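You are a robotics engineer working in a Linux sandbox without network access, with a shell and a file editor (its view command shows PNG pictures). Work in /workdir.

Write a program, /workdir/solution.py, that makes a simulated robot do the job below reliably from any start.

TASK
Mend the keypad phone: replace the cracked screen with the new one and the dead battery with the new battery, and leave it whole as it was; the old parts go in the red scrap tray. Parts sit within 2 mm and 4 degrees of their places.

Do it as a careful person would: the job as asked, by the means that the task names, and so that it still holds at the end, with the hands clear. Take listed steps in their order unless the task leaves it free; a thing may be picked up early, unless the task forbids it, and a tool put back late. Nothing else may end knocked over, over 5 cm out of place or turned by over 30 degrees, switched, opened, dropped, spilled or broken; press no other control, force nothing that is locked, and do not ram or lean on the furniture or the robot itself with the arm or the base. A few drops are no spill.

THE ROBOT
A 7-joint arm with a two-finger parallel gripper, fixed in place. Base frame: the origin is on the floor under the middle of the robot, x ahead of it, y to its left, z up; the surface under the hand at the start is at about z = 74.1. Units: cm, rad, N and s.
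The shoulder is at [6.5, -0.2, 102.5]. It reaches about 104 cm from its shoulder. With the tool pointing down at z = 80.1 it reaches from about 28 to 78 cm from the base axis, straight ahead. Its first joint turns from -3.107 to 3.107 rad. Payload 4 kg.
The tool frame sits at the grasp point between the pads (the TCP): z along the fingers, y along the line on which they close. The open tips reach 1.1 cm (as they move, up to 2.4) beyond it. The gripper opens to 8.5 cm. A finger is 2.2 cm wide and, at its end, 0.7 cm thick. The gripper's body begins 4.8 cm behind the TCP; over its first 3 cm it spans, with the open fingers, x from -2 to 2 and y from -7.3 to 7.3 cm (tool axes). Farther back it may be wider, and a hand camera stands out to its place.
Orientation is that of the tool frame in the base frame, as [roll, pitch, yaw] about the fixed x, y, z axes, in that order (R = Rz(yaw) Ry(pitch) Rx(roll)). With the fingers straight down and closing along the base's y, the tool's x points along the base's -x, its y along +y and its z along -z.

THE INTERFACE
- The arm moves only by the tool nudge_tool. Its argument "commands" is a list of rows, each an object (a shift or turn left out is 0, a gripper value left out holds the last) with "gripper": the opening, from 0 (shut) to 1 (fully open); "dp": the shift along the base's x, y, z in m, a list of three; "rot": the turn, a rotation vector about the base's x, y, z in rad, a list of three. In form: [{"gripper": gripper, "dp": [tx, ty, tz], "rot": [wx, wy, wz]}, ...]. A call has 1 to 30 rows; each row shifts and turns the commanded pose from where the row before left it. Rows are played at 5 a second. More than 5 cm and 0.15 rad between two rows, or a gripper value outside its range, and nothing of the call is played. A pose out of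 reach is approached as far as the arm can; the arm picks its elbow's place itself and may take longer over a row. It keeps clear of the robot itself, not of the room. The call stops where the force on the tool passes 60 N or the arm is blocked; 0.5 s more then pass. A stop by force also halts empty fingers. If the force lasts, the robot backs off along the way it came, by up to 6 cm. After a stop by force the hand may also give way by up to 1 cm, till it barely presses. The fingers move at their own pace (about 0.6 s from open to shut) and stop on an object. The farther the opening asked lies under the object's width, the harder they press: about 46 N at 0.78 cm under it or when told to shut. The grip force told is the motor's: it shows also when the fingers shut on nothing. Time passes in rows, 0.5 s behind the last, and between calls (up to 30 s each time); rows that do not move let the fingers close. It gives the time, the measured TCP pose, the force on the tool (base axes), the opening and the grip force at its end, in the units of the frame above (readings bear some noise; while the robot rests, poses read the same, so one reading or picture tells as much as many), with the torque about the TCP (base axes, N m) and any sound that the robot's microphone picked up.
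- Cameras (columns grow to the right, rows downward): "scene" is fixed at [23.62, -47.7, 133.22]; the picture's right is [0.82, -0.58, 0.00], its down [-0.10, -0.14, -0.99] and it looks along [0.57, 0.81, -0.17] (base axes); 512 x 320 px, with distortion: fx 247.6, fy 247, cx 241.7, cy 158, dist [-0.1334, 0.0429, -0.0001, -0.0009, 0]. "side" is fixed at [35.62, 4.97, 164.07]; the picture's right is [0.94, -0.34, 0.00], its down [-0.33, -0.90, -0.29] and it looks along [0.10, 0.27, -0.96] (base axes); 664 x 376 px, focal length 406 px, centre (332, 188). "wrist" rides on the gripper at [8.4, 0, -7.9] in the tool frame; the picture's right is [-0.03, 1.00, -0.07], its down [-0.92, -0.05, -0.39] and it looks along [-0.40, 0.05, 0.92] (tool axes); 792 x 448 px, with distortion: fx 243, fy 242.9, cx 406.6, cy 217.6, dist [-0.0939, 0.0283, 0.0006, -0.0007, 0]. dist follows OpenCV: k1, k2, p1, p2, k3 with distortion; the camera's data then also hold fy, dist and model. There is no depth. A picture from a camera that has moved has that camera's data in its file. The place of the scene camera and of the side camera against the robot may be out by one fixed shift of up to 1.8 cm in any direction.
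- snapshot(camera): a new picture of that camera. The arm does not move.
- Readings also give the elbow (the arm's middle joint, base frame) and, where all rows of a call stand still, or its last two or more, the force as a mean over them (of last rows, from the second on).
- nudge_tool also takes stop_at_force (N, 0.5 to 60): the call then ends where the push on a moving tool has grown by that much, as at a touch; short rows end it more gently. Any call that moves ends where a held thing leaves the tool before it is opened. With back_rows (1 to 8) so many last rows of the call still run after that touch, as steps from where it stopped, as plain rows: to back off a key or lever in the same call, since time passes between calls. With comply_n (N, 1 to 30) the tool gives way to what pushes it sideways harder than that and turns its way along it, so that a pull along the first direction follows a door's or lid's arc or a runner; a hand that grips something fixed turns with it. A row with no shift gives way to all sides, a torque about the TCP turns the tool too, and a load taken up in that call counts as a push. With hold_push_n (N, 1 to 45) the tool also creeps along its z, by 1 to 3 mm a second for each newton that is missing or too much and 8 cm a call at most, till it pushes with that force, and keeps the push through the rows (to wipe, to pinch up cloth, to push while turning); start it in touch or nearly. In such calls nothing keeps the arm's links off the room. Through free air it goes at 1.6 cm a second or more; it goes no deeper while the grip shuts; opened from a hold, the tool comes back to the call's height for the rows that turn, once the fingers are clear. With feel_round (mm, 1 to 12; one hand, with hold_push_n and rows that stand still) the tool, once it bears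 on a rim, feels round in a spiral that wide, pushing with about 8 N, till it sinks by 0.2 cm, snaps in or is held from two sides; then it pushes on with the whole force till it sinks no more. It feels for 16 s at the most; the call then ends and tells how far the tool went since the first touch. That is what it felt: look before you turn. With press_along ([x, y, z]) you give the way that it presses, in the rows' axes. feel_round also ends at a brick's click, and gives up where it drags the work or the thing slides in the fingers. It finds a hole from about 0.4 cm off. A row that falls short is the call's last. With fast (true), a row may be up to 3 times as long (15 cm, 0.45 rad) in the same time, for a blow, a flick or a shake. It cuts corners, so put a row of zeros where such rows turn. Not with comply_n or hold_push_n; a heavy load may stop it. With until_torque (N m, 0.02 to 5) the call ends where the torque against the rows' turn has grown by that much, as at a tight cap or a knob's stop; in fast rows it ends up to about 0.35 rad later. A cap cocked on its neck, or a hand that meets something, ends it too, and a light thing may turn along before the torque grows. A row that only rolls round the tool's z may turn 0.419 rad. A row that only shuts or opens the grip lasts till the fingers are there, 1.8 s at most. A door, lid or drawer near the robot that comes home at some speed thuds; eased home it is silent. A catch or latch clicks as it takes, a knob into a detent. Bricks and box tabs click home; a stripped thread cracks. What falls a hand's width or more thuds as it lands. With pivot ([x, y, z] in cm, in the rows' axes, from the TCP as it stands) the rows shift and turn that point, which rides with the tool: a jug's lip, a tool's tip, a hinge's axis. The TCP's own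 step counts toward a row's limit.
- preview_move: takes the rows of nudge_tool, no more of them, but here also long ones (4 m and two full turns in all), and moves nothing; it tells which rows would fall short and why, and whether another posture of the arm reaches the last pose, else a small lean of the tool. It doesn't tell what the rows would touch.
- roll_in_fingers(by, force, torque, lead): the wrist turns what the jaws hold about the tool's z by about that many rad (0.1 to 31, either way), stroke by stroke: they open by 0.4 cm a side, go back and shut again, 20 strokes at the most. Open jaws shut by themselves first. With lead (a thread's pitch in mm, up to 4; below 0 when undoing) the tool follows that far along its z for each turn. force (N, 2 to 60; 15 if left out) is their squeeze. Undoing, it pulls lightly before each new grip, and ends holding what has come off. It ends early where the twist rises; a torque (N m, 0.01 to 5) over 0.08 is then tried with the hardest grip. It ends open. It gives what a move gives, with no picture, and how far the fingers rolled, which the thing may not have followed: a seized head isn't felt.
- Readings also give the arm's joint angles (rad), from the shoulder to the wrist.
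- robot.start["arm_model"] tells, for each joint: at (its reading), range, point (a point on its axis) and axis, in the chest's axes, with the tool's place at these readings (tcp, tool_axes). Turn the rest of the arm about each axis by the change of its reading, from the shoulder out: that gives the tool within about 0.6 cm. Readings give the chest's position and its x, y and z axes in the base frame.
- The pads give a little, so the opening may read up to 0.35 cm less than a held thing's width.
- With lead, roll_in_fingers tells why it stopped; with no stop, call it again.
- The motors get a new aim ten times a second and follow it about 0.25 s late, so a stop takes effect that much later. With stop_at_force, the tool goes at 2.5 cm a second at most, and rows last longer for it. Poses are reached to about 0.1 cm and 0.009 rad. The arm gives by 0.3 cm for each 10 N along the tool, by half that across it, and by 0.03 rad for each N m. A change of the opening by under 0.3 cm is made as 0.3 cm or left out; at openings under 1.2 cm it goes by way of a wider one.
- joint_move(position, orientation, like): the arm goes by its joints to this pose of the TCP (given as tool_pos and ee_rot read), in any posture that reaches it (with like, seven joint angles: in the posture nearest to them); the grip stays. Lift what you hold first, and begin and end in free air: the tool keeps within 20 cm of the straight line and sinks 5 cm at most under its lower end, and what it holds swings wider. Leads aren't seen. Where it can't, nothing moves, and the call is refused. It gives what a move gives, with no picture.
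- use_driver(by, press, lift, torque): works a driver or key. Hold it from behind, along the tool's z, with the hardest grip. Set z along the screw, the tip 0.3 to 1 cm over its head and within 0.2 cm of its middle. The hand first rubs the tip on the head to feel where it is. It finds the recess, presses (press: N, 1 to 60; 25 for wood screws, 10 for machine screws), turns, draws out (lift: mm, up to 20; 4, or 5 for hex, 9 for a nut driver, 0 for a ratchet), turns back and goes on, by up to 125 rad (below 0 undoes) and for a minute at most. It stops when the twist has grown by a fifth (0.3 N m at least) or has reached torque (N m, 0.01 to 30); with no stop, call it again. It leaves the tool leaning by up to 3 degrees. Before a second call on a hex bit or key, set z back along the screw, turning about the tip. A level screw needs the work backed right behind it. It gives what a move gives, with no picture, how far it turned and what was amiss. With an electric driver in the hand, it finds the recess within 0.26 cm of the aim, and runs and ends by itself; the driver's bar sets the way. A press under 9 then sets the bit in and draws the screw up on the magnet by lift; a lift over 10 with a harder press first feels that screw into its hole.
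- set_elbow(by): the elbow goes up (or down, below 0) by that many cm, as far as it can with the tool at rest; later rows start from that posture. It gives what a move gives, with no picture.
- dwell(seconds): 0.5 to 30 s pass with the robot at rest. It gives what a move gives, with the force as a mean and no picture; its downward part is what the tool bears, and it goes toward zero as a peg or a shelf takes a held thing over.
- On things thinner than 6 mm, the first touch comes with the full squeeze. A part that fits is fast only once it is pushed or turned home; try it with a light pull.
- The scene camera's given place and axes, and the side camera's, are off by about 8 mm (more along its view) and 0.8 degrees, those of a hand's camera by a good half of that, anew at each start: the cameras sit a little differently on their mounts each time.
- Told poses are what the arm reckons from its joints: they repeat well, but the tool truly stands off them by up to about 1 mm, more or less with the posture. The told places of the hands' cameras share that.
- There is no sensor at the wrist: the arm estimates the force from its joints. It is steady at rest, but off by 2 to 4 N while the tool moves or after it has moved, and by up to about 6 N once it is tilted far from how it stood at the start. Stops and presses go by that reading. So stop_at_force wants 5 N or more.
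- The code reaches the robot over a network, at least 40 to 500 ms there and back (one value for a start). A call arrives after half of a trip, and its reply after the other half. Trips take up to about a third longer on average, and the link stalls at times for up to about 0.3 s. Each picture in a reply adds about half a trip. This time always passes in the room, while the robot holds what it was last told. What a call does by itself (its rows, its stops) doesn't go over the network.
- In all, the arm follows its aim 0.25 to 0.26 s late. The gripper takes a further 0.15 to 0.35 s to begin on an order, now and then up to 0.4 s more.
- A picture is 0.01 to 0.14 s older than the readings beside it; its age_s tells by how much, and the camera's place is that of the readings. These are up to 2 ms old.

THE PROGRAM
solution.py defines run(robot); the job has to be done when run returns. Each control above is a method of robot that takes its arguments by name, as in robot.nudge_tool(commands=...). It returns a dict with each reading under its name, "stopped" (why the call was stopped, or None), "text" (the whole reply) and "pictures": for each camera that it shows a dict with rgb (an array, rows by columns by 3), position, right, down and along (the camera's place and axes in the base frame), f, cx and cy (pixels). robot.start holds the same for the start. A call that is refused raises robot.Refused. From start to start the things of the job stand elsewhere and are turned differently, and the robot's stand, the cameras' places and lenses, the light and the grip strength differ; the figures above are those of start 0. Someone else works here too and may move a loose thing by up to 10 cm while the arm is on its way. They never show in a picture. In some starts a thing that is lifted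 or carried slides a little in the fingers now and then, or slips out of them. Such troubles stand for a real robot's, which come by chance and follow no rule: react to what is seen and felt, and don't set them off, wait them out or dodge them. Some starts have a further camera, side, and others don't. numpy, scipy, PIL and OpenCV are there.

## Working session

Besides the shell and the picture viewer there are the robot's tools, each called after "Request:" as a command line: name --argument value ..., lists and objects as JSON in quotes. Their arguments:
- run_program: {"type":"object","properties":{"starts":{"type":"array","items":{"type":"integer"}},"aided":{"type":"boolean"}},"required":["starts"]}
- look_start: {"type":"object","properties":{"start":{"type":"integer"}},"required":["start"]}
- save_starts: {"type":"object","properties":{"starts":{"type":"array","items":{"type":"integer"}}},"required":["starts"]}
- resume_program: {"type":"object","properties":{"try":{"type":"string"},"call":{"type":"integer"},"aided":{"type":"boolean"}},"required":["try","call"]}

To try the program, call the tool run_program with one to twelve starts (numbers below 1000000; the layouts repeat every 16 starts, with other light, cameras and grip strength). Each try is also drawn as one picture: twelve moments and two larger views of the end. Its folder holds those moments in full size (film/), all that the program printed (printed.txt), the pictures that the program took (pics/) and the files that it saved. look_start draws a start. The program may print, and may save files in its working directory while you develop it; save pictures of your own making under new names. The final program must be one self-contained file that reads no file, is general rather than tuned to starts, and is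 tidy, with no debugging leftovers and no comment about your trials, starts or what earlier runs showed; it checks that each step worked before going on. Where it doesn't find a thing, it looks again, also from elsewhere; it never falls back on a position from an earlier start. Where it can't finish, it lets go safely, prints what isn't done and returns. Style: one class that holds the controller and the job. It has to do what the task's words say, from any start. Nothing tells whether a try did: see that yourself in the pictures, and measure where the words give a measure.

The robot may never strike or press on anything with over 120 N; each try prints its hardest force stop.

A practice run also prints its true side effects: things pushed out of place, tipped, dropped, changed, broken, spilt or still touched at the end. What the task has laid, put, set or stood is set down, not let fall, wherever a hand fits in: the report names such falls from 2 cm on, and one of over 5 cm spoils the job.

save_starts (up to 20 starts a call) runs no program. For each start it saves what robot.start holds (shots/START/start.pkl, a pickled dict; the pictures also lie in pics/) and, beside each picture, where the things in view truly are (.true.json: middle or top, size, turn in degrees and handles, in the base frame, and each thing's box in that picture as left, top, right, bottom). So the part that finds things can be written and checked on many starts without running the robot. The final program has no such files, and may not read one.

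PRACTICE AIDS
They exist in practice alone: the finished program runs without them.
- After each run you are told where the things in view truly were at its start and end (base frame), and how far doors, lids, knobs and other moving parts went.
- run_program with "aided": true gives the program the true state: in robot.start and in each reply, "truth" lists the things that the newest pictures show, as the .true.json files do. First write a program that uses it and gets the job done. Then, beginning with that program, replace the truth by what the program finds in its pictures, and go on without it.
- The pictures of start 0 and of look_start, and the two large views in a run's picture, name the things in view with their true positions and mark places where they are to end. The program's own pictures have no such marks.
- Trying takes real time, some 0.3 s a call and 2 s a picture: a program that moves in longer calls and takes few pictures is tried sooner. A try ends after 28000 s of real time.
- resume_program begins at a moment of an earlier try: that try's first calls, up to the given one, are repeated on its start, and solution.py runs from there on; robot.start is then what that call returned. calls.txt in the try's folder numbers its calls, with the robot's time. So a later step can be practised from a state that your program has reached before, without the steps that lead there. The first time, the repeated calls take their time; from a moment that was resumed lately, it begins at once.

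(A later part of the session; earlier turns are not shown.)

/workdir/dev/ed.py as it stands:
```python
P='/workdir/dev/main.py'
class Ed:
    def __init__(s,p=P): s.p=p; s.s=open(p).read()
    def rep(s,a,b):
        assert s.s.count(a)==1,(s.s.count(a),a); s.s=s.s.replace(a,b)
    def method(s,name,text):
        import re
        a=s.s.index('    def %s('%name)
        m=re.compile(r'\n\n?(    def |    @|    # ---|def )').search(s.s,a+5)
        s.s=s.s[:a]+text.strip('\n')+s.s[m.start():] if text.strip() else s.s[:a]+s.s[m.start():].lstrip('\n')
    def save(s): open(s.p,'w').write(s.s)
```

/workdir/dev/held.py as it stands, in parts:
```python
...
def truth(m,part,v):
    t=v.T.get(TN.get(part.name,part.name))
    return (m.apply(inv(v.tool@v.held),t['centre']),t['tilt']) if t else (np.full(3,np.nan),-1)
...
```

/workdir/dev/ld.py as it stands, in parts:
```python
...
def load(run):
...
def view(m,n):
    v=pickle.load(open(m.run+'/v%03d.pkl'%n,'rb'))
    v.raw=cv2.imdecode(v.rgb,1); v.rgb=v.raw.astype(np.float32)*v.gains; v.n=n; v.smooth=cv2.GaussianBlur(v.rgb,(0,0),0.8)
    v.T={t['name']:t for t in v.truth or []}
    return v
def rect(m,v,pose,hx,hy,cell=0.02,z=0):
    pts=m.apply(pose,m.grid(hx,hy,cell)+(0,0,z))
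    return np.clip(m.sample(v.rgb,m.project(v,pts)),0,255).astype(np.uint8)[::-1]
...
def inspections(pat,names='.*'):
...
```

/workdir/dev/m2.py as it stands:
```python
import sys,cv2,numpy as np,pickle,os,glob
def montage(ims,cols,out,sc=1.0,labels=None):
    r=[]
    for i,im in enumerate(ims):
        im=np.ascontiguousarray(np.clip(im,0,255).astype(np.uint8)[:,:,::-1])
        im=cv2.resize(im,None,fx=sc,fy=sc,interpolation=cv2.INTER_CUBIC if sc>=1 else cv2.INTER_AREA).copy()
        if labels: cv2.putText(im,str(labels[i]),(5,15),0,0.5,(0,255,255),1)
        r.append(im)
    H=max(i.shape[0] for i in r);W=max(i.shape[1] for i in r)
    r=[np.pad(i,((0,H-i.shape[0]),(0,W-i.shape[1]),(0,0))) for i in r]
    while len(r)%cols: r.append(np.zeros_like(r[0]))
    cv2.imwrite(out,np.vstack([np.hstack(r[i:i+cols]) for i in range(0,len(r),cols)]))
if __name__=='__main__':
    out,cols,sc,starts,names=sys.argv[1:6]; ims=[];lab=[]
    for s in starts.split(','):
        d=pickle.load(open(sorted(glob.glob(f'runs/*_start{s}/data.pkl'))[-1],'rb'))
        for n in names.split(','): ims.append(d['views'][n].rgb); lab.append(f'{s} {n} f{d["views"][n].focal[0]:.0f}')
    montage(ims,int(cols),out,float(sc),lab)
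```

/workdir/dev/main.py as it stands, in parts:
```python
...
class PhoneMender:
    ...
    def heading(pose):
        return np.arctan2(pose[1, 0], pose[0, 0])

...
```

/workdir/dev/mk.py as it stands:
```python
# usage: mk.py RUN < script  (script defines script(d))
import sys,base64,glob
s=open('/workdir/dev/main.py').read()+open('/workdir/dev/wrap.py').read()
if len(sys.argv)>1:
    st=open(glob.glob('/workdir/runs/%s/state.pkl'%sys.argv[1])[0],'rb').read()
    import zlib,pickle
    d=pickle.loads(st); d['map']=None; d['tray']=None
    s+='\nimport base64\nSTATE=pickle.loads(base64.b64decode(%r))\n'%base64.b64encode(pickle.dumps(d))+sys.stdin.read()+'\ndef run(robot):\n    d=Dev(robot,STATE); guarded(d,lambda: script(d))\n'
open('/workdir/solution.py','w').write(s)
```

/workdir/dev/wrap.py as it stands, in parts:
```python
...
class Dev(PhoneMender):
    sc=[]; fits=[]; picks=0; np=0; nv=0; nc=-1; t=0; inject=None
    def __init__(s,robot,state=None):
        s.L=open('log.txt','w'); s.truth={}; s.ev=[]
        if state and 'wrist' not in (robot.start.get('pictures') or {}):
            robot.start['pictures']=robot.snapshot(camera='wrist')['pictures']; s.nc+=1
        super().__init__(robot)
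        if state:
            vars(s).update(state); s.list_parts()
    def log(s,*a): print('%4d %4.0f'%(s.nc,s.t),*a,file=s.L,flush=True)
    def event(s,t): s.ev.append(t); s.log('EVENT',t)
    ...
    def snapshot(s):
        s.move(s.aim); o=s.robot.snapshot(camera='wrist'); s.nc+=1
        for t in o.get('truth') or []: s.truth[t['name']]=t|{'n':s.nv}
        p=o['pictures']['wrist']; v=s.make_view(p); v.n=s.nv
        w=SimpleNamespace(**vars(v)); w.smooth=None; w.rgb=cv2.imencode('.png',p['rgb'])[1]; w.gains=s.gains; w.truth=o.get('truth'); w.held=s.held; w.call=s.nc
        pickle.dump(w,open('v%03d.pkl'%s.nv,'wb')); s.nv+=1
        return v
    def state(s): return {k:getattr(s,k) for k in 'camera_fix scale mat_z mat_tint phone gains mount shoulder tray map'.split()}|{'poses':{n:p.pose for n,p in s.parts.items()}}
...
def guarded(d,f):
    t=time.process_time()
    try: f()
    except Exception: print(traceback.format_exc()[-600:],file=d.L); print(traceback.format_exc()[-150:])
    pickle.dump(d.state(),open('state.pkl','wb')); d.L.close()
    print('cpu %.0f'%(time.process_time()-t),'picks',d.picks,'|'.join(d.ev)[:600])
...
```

```bash
cd /workdir/runs; cut -c1-200 032_start65/log.txt
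```

```text
  21  670 inspect board True views [4, 5, 6] first 0.83 best 0.83 seat [ 0.029  0.047 -0.058  0.     0.     0.   ] h 4.20 moved [ 0.03  0.05 -0.06] true [-0.03  0.   -0.27] 0
  21  670 inspect keypad True views [4, 5, 6] first 0.86 best 0.86 seat [ 0.05   0.001 -0.044  0.     0.    -0.01 ] h 4.37 moved [ 0.05  0.   -0.04] true [-0.    0.   -0.35] 0
  30  680 inspect microphone True views [7, 8, 9] first 0.42 best 0.94 seat [0.027 0.284 0.046 0.    0.    0.329] h 4.46 moved [0.03 0.28 0.05] true [ 0.08 -0.06 -0.15] 12
  30  680 EVENT drag microphone
  57  718 inspect microphone True views [10, 11, 12] first 0.51 best 0.94 seat [0.035 0.265 0.058 0.    0.    0.152] h 4.47 moved [0.01 0.22 0.06] true [-0.   -0.07 -0.13] 12
  57  718 EVENT drag microphone
  82  752 inspect microphone True views [13, 14, 15] first 0.93 best 0.93 seat [0.031 0.23  0.066 0.    0.    0.106] h 4.48 moved [0.   0.18 0.07] true [ 0.02 -0.1  -0.13] 12
  82  752 grasp microphone [ 0  0 -1] cost 5.3 [-1.   -0.    2.59 -0.   -0.   -0.  ]
  92  767 pick microphone False view 16 gap-w -0.20 ff 0.9 lag 0.20 [-0.7, -0.2, 3.4]
  92  767 EVENT pick failed microphone
 107  786 inspect microphone True views [17, 18, 19] first 0.95 best 0.95 seat [0.076 0.209 0.04  0.    0.    0.081] h 4.46 moved [ 0.05 -0.12 -0.02] true [ 0.07 -0.08 -0.15] 12
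 107  786 grasp microphone [ 0.  -0.1 -0.8] cost 15.5 [-0.75  0.    2.69  0.    0.1  -0.  ]
 119  803 pick microphone True view 20 gap-w 0.04 ff 10.8 lag 0.03 [0.6, 0.9, 3.3]
 119  803 carry microphone to [-5.48  0.05  1.    0.    0.    0.  ]
 123  807 held microphone view 21 first 0.88 [-0.05 -0.02 -0.   -0.   -0.   -0.  ] best 0.88 [-0.05 -0.02 -0.   -0.   -0.   -0.  ]
 126  812   peck [ 0.02 -0.    0.16  0.   -0.    0.  ] [0.3, -0.3, 6.2]
 134  823   peck [ 0.18  0.02  0.21  0.   -0.    0.  ] [-1.3, -0.5, 6.7]
 142  834   peck [-0.09 -0.02  0.01 -0.   -0.    0.  ] [-0.9, -0.5, 3.5]
 142  834 insert microphone
 142  834 EVENT pecks microphone 3
 156  851 inspect microphone True views [22, 23, 24] first 0.91 best 0.91 seat [-0.014  0.047  0.006  0.     0.     0.014] h 4.42 moved [ 0.04  0.02 -0.  ] true [ 0.01 -0.06 -0.09] 4
 165  861 inspect earpiece True views [25, 26, 27] first 0.88 best 0.88 seat [-0.011  0.036 -0.067  0.     0.    -0.001] h 4.35 moved [-0.01  0.04 -0.07] true [ 0.04 -0.02 -0.2 ] 0
```

```bash
cd /workdir/dev; python - <<'E'
from ed import Ed
e=Ed('/workdir/dev/wrap.py')
e.rep("for t in o.get('truth') or []: s.truth[t['name']]=t|{'n':s.nv}","for t in o.get('truth') or []: s.truth[t['name']]=t|{'n':s.nv}; s.first.setdefault(t['name'],t)")
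e.rep("sc=[]; fits=[];","first={}; sc=[]; fits=[];")
e.rep("""    pickle.dump(d.state()""","""    for a,b in [(n,n) for n in ('front cover','main board','keypad','microphone','earpiece')]+[('new screen','cracked screen'),('new battery','dead battery')]:
        p,q=d.truth.get(a),d.first.get(b)
        if p and q and f==d.mend and (abs(np.subtract(p['centre'],q['centre'])).max()>0.15 or abs(p['yaw']-q['yaw'])>2.5 or p['tilt']>1): d.event('BAD %s %s %s %s'%(a,np.subtract(p['centre'],q['centre']),p['yaw']-q['yaw'],p['tilt']))
    pickle.dump(d.state()""")
e.save()
E
python mk.py; rm -rf ../runs/*/pics
```

```text
(no output)
```

Request:
run_program --starts '[100,101,102,103,104,105,106,107,108,109,110,111]' --aided true

```text
start 100: the program ran to its end; ended at 631 s after 557 calls; force stops 0; side effects: none; picture: runs/033_start100/film.png
truly, at the start (base frame, cm): new battery middle [62.1, 7.0, 75.4], turned -56.0 degrees; new screen middle [57.9, 13.2, 76.1], turned -58.0 degrees; keypad middle [45.9, 28.4, 79.7], turned -56.0 degrees; front cover middle [48.0, 29.8, 79.2], turned -56.0 degrees; cracked screen middle [49.8, 31.0, 79.5], turned -56.0 degrees; scrap tray top [25.6, 45.4, 75.4], turned -71.0 degrees; red scrap tray middle [25.6, 45.4, 76.1], turned -71.0 degrees; parts rest middle [41.2, 48.5, 77.0], turned -82.0 degrees
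truly, at the end (base frame, cm): new battery middle [47.5, 29.4, 78.7], turned -56.0 degrees; new screen middle [49.8, 31.1, 79.5], turned -56.0 degrees; keypad middle [45.9, 28.5, 79.7], turned -57.0 degrees; front cover middle [48.0, 29.8, 79.2], turned -56.0 degrees; cracked screen middle [24.7, 48.2, 75.6], turned 19.0 degrees; dead battery middle [26.5, 42.8, 75.7], turned 19.0 degrees; scrap tray top [25.6, 45.4, 75.4], turned -71.0 degrees; red scrap tray middle [25.6, 45.4, 76.1], turned -71.0 degrees; parts rest middle [41.2, 48.5, 77.0], turned -82.0 degrees
The phone is mended and the old parts are in the scrap tray.
cpu 49 picks 9 pick failed new screen

start 101: the program ran to its end; ended at 572 s after 580 calls; force stops 0; side effects: none; picture: runs/033_start101/film.png
truly, at the start (base frame, cm): new battery middle [62.3, 20.6, 75.3], turned -35.0 degrees; new screen middle [55.8, 25.0, 74.3], turned -34.0 degrees; keypad middle [42.7, 39.7, 79.0], turned -45.0 degrees; front cover middle [44.8, 41.7, 78.4], turned -45.0 degrees; cracked screen middle [46.5, 43.4, 78.8], turned -45.0 degrees; scrap tray top [27.9, 54.6, 74.5], turned -61.0 degrees; spares rest middle [62.6, 25.0, 74.6], turned -60.0 degrees; leaflet middle [59.0, 62.5, 86.9], turned -49.0 degrees
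truly, at the end (base frame, cm): new battery middle [44.2, 41.2, 77.9], turned -45.0 degrees; new screen middle [46.6, 43.5, 78.8], turned -45.0 degrees; keypad middle [42.8, 39.7, 79.0], turned -45.0 degrees; front cover middle [44.8, 41.7, 78.4], turned -45.0 degrees; cracked screen middle [26.4, 57.3, 74.7], turned -61.0 degrees; dead battery middle [29.4, 51.9, 74.9], turned -61.0 degrees; scrap tray top [27.9, 54.6, 74.5], turned -61.0 degrees; red scrap tray middle [27.9, 54.6, 75.4], turned -61.0 degrees; parts rest middle [36.5, 63.8, 74.6], turned -43.0 degrees; leaflet middle [59.0, 62.5, 86.9], turned -49.0 degrees
The phone is mended and the old parts are in the scrap tray.
cpu 50 picks 9 pick failed board|slid cover [-0.07 -0.75  0.02]

start 102: the program ran to its end; ended at 593 s after 543 calls; force stops 0; side effects: none; picture: runs/033_start102/film.png
truly, at the start (base frame, cm): new battery middle [57.6, 13.3, 75.3], turned -86.0 degrees; new screen middle [56.9, 21.3, 76.1], turned -86.0 degrees; keypad middle [45.9, 41.3, 79.7], turned -48.0 degrees; front cover middle [47.9, 43.1, 79.2], turned -48.0 degrees; cracked screen middle [49.5, 44.6, 79.5], turned -48.0 degrees; scrap tray top [32.5, 51.7, 75.3], turned -25.0 degrees; spares rest middle [59.2, 18.9, 75.4], turned -34.0 degrees
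truly, at the end (base frame, cm): new battery middle [47.3, 42.6, 78.7], turned -48.0 degrees; new screen middle [49.5, 44.6, 79.5], turned -47.0 degrees; keypad middle [45.9, 41.3, 79.7], turned -48.0 degrees; front cover middle [47.9, 43.1, 79.2], turned -48.0 degrees; cracked screen middle [35.1, 50.5, 75.5], turned -25.0 degrees; dead battery middle [29.8, 53.0, 75.7], turned -25.0 degrees; scrap tray top [32.5, 51.6, 75.3], turned -25.0 degrees; red scrap tray middle [32.5, 51.6, 76.2], turned -25.0 degrees; parts rest middle [42.5, 63.9, 75.4], turned -48.0 degrees; spares rest middle [59.2, 18.9, 75.4], turned -34.0 degrees
The phone is mended and the old parts are in the scrap tray.
cpu 52 picks 8

start 103: the program ran to its end; ended at 677 s after 541 calls; force stops 0; side effects: none; picture: runs/033_start103/film.png
truly, at the start (base frame, cm): new battery middle [64.5, 14.7, 73.6], turned -60.0 degrees; new screen middle [60.7, 21.5, 73.4], turned -60.0 degrees; keypad middle [51.5, 39.4, 78.0], turned -48.0 degrees; front cover middle [53.4, 41.2, 77.5], turned -48.0 degrees; cracked screen middle [55.0, 42.7, 77.8], turned -48.0 degrees; scrap tray top [33.5, 60.7, 73.6], turned -47.0 degrees; spares rest middle [57.4, 15.0, 73.7], turned -46.0 degrees
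truly, at the end (base frame, cm): new battery middle [52.8, 40.7, 77.0], turned -47.0 degrees; new screen middle [55.0, 42.7, 77.8], turned -48.0 degrees; keypad middle [51.4, 39.5, 78.0], turned -48.0 degrees; front cover middle [53.4, 41.2, 77.5], turned -47.0 degrees; cracked screen middle [35.4, 58.7, 73.8], turned -48.0 degrees; dead battery middle [31.5, 62.8, 74.0], turned -47.0 degrees; scrap tray top [33.5, 60.7, 73.6], turned -47.0 degrees; red scrap tray middle [33.5, 60.7, 74.5], turned -47.0 degrees; parts rest middle [44.4, 66.2, 73.7], turned -55.0 degrees; leaflet middle [68.3, 63.8, 86.0], turned -45.0 degrees
The phone is mended and the old parts are in the scrap tray.
cpu 53 picks 8

start 104: the program ran to its end; ended at 646 s after 586 calls; force stops 0; side effects: none; picture: runs/033_start104/film.png
truly, at the start (base frame, cm): new battery middle [47.0, 22.5, 74.4], turned -22.0 degrees; new screen middle [39.6, 25.4, 75.2], turned -22.0 degrees; keypad middle [36.9, 37.8, 78.9], turned -45.0 degrees; front cover middle [38.9, 39.8, 78.3], turned -45.0 degrees; cracked screen middle [40.6, 41.4, 78.7], turned -45.0 degrees; scrap tray top [13.6, 55.8, 74.4], turned -31.0 degrees; spares rest middle [44.2, 29.5, 74.5], turned 29.0 degrees
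truly, at the end (base frame, cm): new battery middle [38.3, 39.2, 77.8], turned -45.0 degrees; new screen middle [40.6, 41.4, 78.7], turned -45.0 degrees; keypad middle [36.9, 37.7, 78.9], turned -45.0 degrees; front cover middle [38.9, 39.8, 78.3], turned -45.0 degrees; cracked screen middle [16.1, 54.4, 74.6], turned -32.0 degrees; dead battery middle [10.9, 57.6, 74.8], turned -32.0 degrees; scrap tray top [13.5, 55.8, 74.4], turned -31.0 degrees; red scrap tray middle [13.5, 55.8, 75.2], turned -31.0 degrees; parts rest middle [33.7, 56.7, 74.4], turned -64.0 degrees; spares rest middle [44.2, 29.5, 74.5], turned 29.0 degrees
The phone is mended and the old parts are in the scrap tray.
cpu 45 picks 8 pecks board 8

start 105: the program ran to its end; ended at 663 s after 546 calls; force stops 0; side effects: none; picture: runs/033_start105/film.png
truly, at the start (base frame, cm): new battery middle [58.1, 21.0, 74.9], turned -34.0 degrees; new screen middle [50.1, 27.3, 75.0], turned -16.0 degrees; keypad middle [45.3, 36.4, 78.6], turned -43.0 degrees; front cover middle [47.0, 38.3, 78.1], turned -43.0 degrees; cracked screen middle [48.5, 39.9, 78.4], turned -43.0 degrees; scrap tray top [30.4, 42.4, 74.3], turned 1.0 degrees; red scrap tray middle [30.4, 42.4, 75.2], turned 1.0 degrees; spares rest middle [52.7, 26.6, 74.3], turned -20.0 degrees
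truly, at the end (base frame, cm): new battery middle [46.5, 37.8, 77.6], turned -43.0 degrees; new screen middle [48.5, 40.0, 78.4], turned -43.0 degrees; keypad middle [45.3, 36.4, 78.6], turned -43.0 degrees; front cover middle [47.0, 38.3, 78.1], turned -43.0 degrees; cracked screen middle [33.3, 42.6, 74.5], turned 1.0 degrees; dead battery middle [27.5, 42.4, 74.7], turned 2.0 degrees; scrap tray top [30.4, 42.4, 74.3], turned 1.0 degrees; red scrap tray middle [30.4, 42.4, 75.2], turned 1.0 degrees; spares rest middle [52.7, 26.6, 74.3], turned -20.0 degrees; parts rest middle [34.6, 60.6, 74.4], turned -36.0 degrees
The phone is mended and the old parts are in the scrap tray.
cpu 51 picks 8

start 106: the program ran to its end; ended at 602 s after 544 calls; force stops 0; side effects: none; picture: runs/033_start106/film.png
truly, at the start (base frame, cm): new battery middle [72.8, 9.9, 75.6], turned -71.0 degrees; new screen middle [70.1, 17.5, 74.4], turned -71.0 degrees; keypad middle [64.4, 27.6, 79.1], turned -58.0 degrees; front cover middle [66.8, 29.2, 78.5], turned -58.0 degrees; cracked screen middle [68.9, 30.5, 78.9], turned -58.0 degrees; scrap tray top [51.9, 42.7, 74.5], turned -24.0 degrees
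truly, at the end (base frame, cm): 
The phone is mended and the old parts are in the scrap tray.
cpu 46 picks 8 BAD front cover [ 14.1 -27.8  -3.4] 0.0 0

start 107: the program ran to its end; ended at 751 s after 595 calls; force stops 0; side effects: none; picture: runs/033_start107/film.png
truly, at the start (base frame, cm): new battery middle [59.7, 48.1, 75.4], turned -55.0 degrees; new screen middle [55.0, 54.4, 75.4], turned -54.0 degrees; keypad middle [38.0, 46.6, 78.9], turned -32.0 degrees; front cover middle [39.4, 48.8, 78.4], turned -32.0 degrees; cracked screen middle [40.6, 50.6, 78.7], turned -32.0 degrees; scrap tray top [19.0, 49.5, 74.5], turned -52.0 degrees; red scrap tray middle [19.0, 49.5, 75.3], turned -52.0 degrees; parts rest middle [27.0, 73.1, 74.7], turned -63.0 degrees
truly, at the end (base frame, cm): new battery middle [39.0, 48.1, 77.9], turned -32.0 degrees; new screen middle [40.6, 50.6, 78.7], turned -33.0 degrees; keypad middle [38.0, 46.5, 78.9], turned -32.0 degrees; front cover middle [39.4, 48.8, 78.4], turned -32.0 degrees; cracked screen middle [20.8, 47.0, 74.7], turned -52.0 degrees; dead battery middle [17.1, 51.9, 74.9], turned -52.0 degrees; scrap tray top [19.0, 49.5, 74.5], turned -52.0 degrees; red scrap tray middle [19.0, 49.5, 75.3], turned -52.0 degrees; parts rest middle [27.0, 73.1, 74.7], turned -63.0 degrees
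The phone is mended and the old parts are in the scrap tray.
cpu 51 picks 9

start 108: the program ran to its end; ended at 591 s after 559 calls; force stops 0; side effects: none; picture: runs/033_start108/film.png
truly, at the start (base frame, cm): new battery middle [63.9, 46.6, 74.7], turned -52.0 degrees; new screen middle [59.0, 52.9, 74.5], turned -52.0 degrees; keypad middle [41.9, 49.5, 78.1], turned -31.0 degrees; front cover middle [43.3, 51.9, 77.5], turned -31.0 degrees; cracked screen middle [44.5, 53.9, 77.9], turned -31.0 degrees; scrap tray top [17.6, 59.6, 73.6], turned -31.0 degrees
truly, at the end (base frame, cm): new battery middle [42.9, 51.3, 77.0], turned -31.0 degrees; new screen middle [44.5, 54.0, 77.9], turned -31.0 degrees; keypad middle [41.9, 49.6, 78.1], turned -31.0 degrees; front cover middle [43.3, 51.9, 77.5], turned -31.0 degrees; cracked screen middle [20.0, 58.1, 73.9], turned -31.0 degrees; dead battery middle [15.1, 61.1, 74.1], turned -31.0 degrees; scrap tray top [17.6, 59.5, 73.6], turned -31.0 degrees; red scrap tray middle [17.6, 59.5, 74.5], turned -31.0 degrees; parts rest middle [29.5, 67.9, 73.8], turned -30.0 degrees
The phone is mended and the old parts are in the scrap tray.
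cpu 47 picks 9 pick failed board

start 109: the program ran to its end; ended at 635 s after 532 calls; force stops 0; side effects: none; picture: runs/033_start109/film.png
truly, at the start (base frame, cm): new battery middle [58.1, 10.4, 74.0], turned -63.0 degrees; new screen middle [54.0, 17.6, 73.3], turned -61.0 degrees; keypad middle [41.4, 39.6, 78.0], turned -51.0 degrees; front cover middle [43.7, 41.4, 77.4], turned -51.0 degrees; cracked screen middle [45.6, 43.0, 77.8], turned -51.0 degrees; scrap tray top [26.9, 54.9, 73.4], turned -23.0 degrees; spares rest middle [53.2, 8.3, 73.5], turned -44.0 degrees
truly, at the end (base frame, cm): 
The phone is mended and the old parts are in the scrap tray.
cpu 46 picks 8 BAD front cover [  8.3 -10.2  -3.4] 1.0 0|BAD microphone [-13.1   6.3   2.5] -1.0 0|BAD new screen [  8.4 -25.4  -4.5] -10.0 0|BAD new battery [ 13.3 -12.8   3. ] -28.0 0

start 110: the program ran to its end; ended at 880 s after 575 calls; force stops 0; side effects: none; picture: runs/033_start110/film.png
truly, at the start (base frame, cm): new battery middle [63.6, 23.9, 74.0], turned -9.0 degrees; new screen middle [55.7, 24.6, 74.4], turned -6.0 degrees; keypad middle [39.2, 41.6, 78.4], turned -46.0 degrees; front cover middle [41.1, 43.4, 77.8], turned -46.0 degrees; cracked screen middle [42.6, 44.9, 78.1], turned -46.0 degrees; scrap tray top [20.0, 63.7, 74.0], turned -55.0 degrees; spares rest middle [61.8, 19.3, 74.1], turned -26.0 degrees
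truly, at the end (base frame, cm): new battery middle [40.5, 42.9, 77.3], turned -46.0 degrees; new screen middle [42.7, 44.9, 78.1], turned -47.0 degrees; keypad middle [39.2, 41.6, 78.4], turned -47.0 degrees; front cover middle [41.1, 43.4, 77.8], turned -47.0 degrees; cracked screen middle [21.6, 61.5, 74.2], turned -55.0 degrees; dead battery middle [18.2, 66.1, 74.4], turned -55.0 degrees; scrap tray top [19.8, 63.9, 74.0], turned -55.0 degrees; red scrap tray middle [19.8, 63.9, 74.9], turned -55.0 degrees; parts rest middle [41.8, 63.0, 74.1], turned -75.0 degrees
The phone is mended and the old parts are in the scrap tray.
cpu 65 picks 9 gone cover|miss cover

start 111: the program ran to its end; ended at 609 s after 603 calls; force stops 0; side effects: none; picture: runs/033_start111/film.png
truly, at the start (base frame, cm): new battery middle [78.0, 15.3, 74.1], turned -25.0 degrees; new screen middle [71.5, 18.5, 73.3], turned -26.0 degrees; keypad middle [50.0, 29.3, 77.9], turned -53.0 degrees; front cover middle [52.2, 31.0, 77.3], turned -53.0 degrees; cracked screen middle [54.0, 32.3, 77.7], turned -53.0 degrees; scrap tray top [38.7, 40.4, 73.4], turned -1.0 degrees; red scrap tray middle [38.7, 40.4, 74.2], turned -1.0 degrees
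truly, at the end (base frame, cm): 
The phone is mended and the old parts are in the scrap tray.
cpu 51 picks 9 pick failed board|drag microphone|BAD front cover [  5.5 -12.2  -3.4] 0.0 0|BAD microphone [0. 0. 0.] 4.0 0
```

```bash
cd /workdir/runs; for s in 100 101 108 111; do echo == $s; grep -B3 -A3 "EVENT pick failed" 033_start$s/log.txt | cut -c1-200; done; echo == 104; grep -B13 -A2 "EVENT pecks" 033_start104/log.txt | cut -c1-200; echo == 107; grep "grasp" 033_start107/log.txt; echo == 111;  grep -B3 -A2 "EVENT drag" 033_start111/log.txt | cut -c1-200
```

```text
== 100
 406  474 grasp new screen [ 0.  -0.1  0. ] cost 5.6 [0.03 0.   2.47 0.   0.1  0.  ]
 419  487 stopped in row 4: the held thing left the tool; the commanded pose is now the measured one [0.8, 0.8, 3.6] [ -1.58 -18.68   0.02] [0.784, 0.813, 0.607, 1.791, -0.419, 0.475, 0.555] 2.89
 419  487 pick new screen False view 83 gap-w -0.86 ff 0.4 lag 0.00 [0.8, 0.8, 3.6]
 419  487 EVENT pick failed new screen
 434  501 inspect new screen True views [84, 85, 86] first 0.85 best 0.85 out [ -3.375 -19.51   -3.447  -0.253  -0.207   0.023] h 0.90 moved [-0.2  -0.11 -0.09] true [ 0.01 -0.01 -0.02] 17
 434  501 grasp new screen [0 0 1] cost 9.3 [1.   0.   2.38 0.   0.   0.  ]
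 447  516 pick new screen True view 87 gap-w -0.03 ff 52.1 lag 0.01 [0.7, 2.4, 2.2]
== 101
 174  178 inspect board True views [33, 34, 35] first 0.76 best 0.76 seat [ 0.034 -0.018 -0.02   0.     0.    -0.001] h 4.33 moved [ 0.03 -0.02 -0.02] true [ 0.   -0.03 -0.23] 0
 174  178 grasp board [0.  0.  0.4] cost 7.4 [ 2.78 -0.    1.33  0.    0.   -0.  ]
 187  191 pick board False view 36 gap-w 0.36 ff 65.4 lag -0.03 [-0.4, 1.4, -0.1]
 187  191 EVENT pick failed board
 203  205 inspect board True views [37, 38, 39] first 0.75 best 0.75 seat [ 0.029 -0.015 -0.014  0.     0.    -0.001] h 4.33 moved [-0.01 -0.02  0.01] true [-0.   -0.03 -0.23] 0
 203  205 grasp board [ 0.   0.  -0.4] cost 12.1 [ 1.98 -0.    1.33  0.   -0.   -0.  ]
 216  218 pick board True view 40 gap-w -0.05 ff 58.7 lag -0.06 [0.2, 1.0, -1.8]
== 108
 174  190 inspect board True views [33, 34, 35] first 0.79 best 0.79 seat [-0.022 -0.005 -0.039  0.     0.    -0.   ] h 4.26 moved [-0.02 -0.   -0.04] true [-0.03 -0.   -0.21] 0
 174  190 grasp board [0.  0.  0.4] cost 7.4 [ 2.68 -0.    1.41  0.    0.   -0.  ]
 187  203 pick board False view 36 gap-w 0.33 ff 29.4 lag -0.05 [-2.6, 1.4, 0.0]
 187  203 EVENT pick failed board
 203  218 inspect board True views [37, 38, 39] first 0.80 best 0.80 seat [-0.008  0.004 -0.033  0.     0.    -0.001] h 4.27 moved [0.01 0.02 0.05] true [-0.03  0.02 -0.2 ] 0
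 203  218 grasp board [ 0.   0.  -0.4] cost 12.1 [1.88 0.   1.41 0.   0.   0.  ]
 216  232 pick board True view 40 gap-w -0.02 ff 18.0 lag 0.00 [0.3, -0.2, 2.5]
== 111
 172  184 inspect board True views [33, 34, 35] first 0.80 best 0.80 seat [-0.002  0.012 -0.012  0.     0.    -0.001] h 4.27 moved [-0.    0.01 -0.01]
 172  184 grasp board [0.  0.  0.4] cost 7.4 [ 2.64 -0.    1.44  0.    0.   -0.  ]
 185  196 pick board False view 36 gap-w 0.31 ff 42.1 lag 0.01 [0.7, 0.5, -1.0]
 185  196 EVENT pick failed board
 201  211 inspect board True views [37, 38, 39] first 0.82 best 0.82 seat [-0.009 -0.005 -0.044  0.     0.    -0.001] h 4.23 moved [-0.01 -0.04 -0.03]
 201  211 grasp board [ 0.   0.  -0.4] cost 12.1 [ 1.84  0.    1.44  0.    0.   -0.  ]
 209  220 pick board True view 40 gap-w -0.02 ff 37.5 lag 0.03 [2.9, 1.3, -1.0]
== 104
 332  376 grasp board [0.  0.  0.4] cost 7.4 [ 2.73  0.    1.37  0.   -0.    0.  ]
 344  390 pick board True view 65 gap-w -0.02 ff 45.8 lag -0.05 [1.2, -0.1, -0.1]
 344  390 carry board to [ 0.   -0.    0.89  0.    0.    0.  ]
 349  397 held board view 66 first 0.75 [-0.04 -0.02  0.   -0.    0.01 -0.  ] best 0.75 [-0.04 -0.02  0.   -0.    0.01 -0.  ]
 355  403   peck [-0.01  0.    0.35  0.   -0.   -0.  ] [-2.0, -3.4, 10.8]
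 363  412   peck [0.21 0.   0.49 0.   0.   0.  ] [-0.8, -1.3, 11.5]
 369  418   peck [-0.12  0.05  0.34 -0.   -0.   -0.  ] [-1.4, -3.3, 10.7]
 377  426   peck [ 0.01  0.07  0.36 -0.    0.   -0.  ] [-2.6, -2.2, 12.3]
 385  435   peck [-0.01 -0.03  0.34  0.   -0.   -0.  ] [-5.6, -3.6, 12.0]
 393  443   peck [ 0.54 -0.02  0.43  0.   -0.01 -0.  ] [-2.8, -2.5, 10.6]
 401  451   peck [-0.11  0.01  0.35  0.   -0.   -0.  ] [-0.6, 0.2, 10.8]
 404  455   peck [-0.02 -0.    0.35  0.   -0.   -0.  ] [-2.1, -2.6, 10.3]
 404  455 insert board
 404  455 EVENT pecks board 8
 418  468 inspect board True views [67, 68, 69] first 0.81 best 0.81 seat [-0.012 -0.056 -0.02   0.     0.     0.001] h 4.30 moved [ 0.01 -0.05 -0.37] true [ 0.03 -0.09 -0.21] 0
 418  468 inspect keypad True views [67, 68, 69] first 0.83 best 0.83 seat [ 0.005 -0.088 -0.005  0.     0.     0.014] h 4.49 moved [ 0.   -0.09 -0.01] true [ 0.04 -0.02 -0.27] 0
== 107
  56   81 grasp cover [0.  0.  0.4] cost 8.0 [ 0.4  -0.    2.29  0.   -0.   -0.  ]
 117  152 grasp cracked screen [0 0 0] cost 4.0 [ 0.   -0.    2.36  0.    0.    0.  ]
 174  218 grasp board [0.  0.1 0. ] cost 7.2 [ 2.11  0.    1.61 -0.   -0.1  -0.  ]
 225  278 grasp dead battery [0 0 0] cost 4.0 [-0.    0.    2.47  0.   -0.    0.  ]
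 298  383 grasp new battery [0.  0.4 1.5] cost 20.9 [ 0.98 -0.    2.71 -0.   -0.4  -0.  ]
 333  430 grasp new battery [0 0 0] cost 4.0 [ 0.    0.    2.47  0.   -0.    0.  ]
 379  485 grasp board [0.  0.1 0. ] cost 7.2 [ 2.11  0.    1.61  0.   -0.1   0.  ]
 466  606 grasp new screen [0.  0.4 0. ] cost 15.1 [-0.5   0.    2.61  0.   -0.4   0.  ]
 513  658 grasp cover [0.  0.  0.4] cost 8.0 [ 0.4   0.    2.29  0.   -0.    0.  ]
== 111
 391  406 inspect board True views [71, 72, 73] first 0.80 best 0.80 seat [-0.005 -0.004 -0.024  0.     0.    -0.007] h 4.25 moved [ 0.02 -0.02  0.01]
 391  406 inspect keypad True views [71, 72, 73] first 0.82 best 0.82 seat [ 0.005  0.003 -0.014  0.     0.    -0.006] h 4.43 moved [ 0.01  0.   -0.01]
 400  413 inspect microphone True views [74, 75, 76] first 0.94 best 0.94 seat [-0.072  0.028 -0.038  0.     0.    -0.147] h 4.40 moved [-0.07  0.03 -0.04]
 400  413 EVENT drag microphone
 428  435 inspect microphone True views [77, 78, 79] first 0.93 best 0.93 seat [ 0.01  -0.022 -0.022  0.     0.     0.023] h 4.42 moved [ 0.02 -0.06 -0.02]
 437  441 inspect earpiece True views [80, 81, 82] first 0.84 best 0.84 seat [ 0.018  0.061 -0.03   0.     0.     0.004] h 4.41 moved [ 0.02  0.06 -0.03]
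```

```bash
cd /workdir/dev; cat > t.py <<'E'
from ld import *
for nm in ('microphone','earpiece'):
  o=[]
  for run,m,part,ns,pose,where in inspections('0[13][3-6]_*',nm):
    if run=='016_start65': continue
    vs=[view(m,n) for n in ns]; t=[v.T[nm] for v in vs if nm in v.T]
    if t: o.append('%.0f/%.0f'%((t[0]['yaw']-np.degrees(m.heading(m.phone))+45)%90-45,np.degrees(m.heading(inv(m.phone)@pose))))
  print(nm,' '.join(o))
m=load('016_start54'); ims=[]
for n in (41,43):
    im=rect(m,view(m,n),m.phone,7*m.scale,3.2*m.scale,0.01*m.scale,0.3).copy()
    for x in range(-6,7): cv2.line(im,(700+100*x,0),(700+100*x,30),(255,255,0),1)
    ims.append(im)
cv2.imwrite('/workdir/tmp/a.png',np.vstack(ims)[...,::-1])
E
python t.py
```

```text
microphone 1/-3 1/-3 0/5 0/1 -0/2 -1/-2 1/-2 -0/0 -0/1 -0/0 0/1 0/-4 0/1 1/-1 -0/1 1/0 -0/1 0/0 0/0 0/0 -0/-1 -0/-6 -0/-0 -0/0 0/-1 -0/-2 -1/2
earpiece -0/3 1/0 0/0 0/-0 -1/-0 0/0 -0/-0 -0/0 -0/0 -0/0 0/-0 -1/0 0/-0 1/1 -0/-0 -0/-1 -0/0 0/0 0/0 0/-0 -0/1 -0/-0 -0/1 -0/0 0/1 -0/0 -1/-1
```

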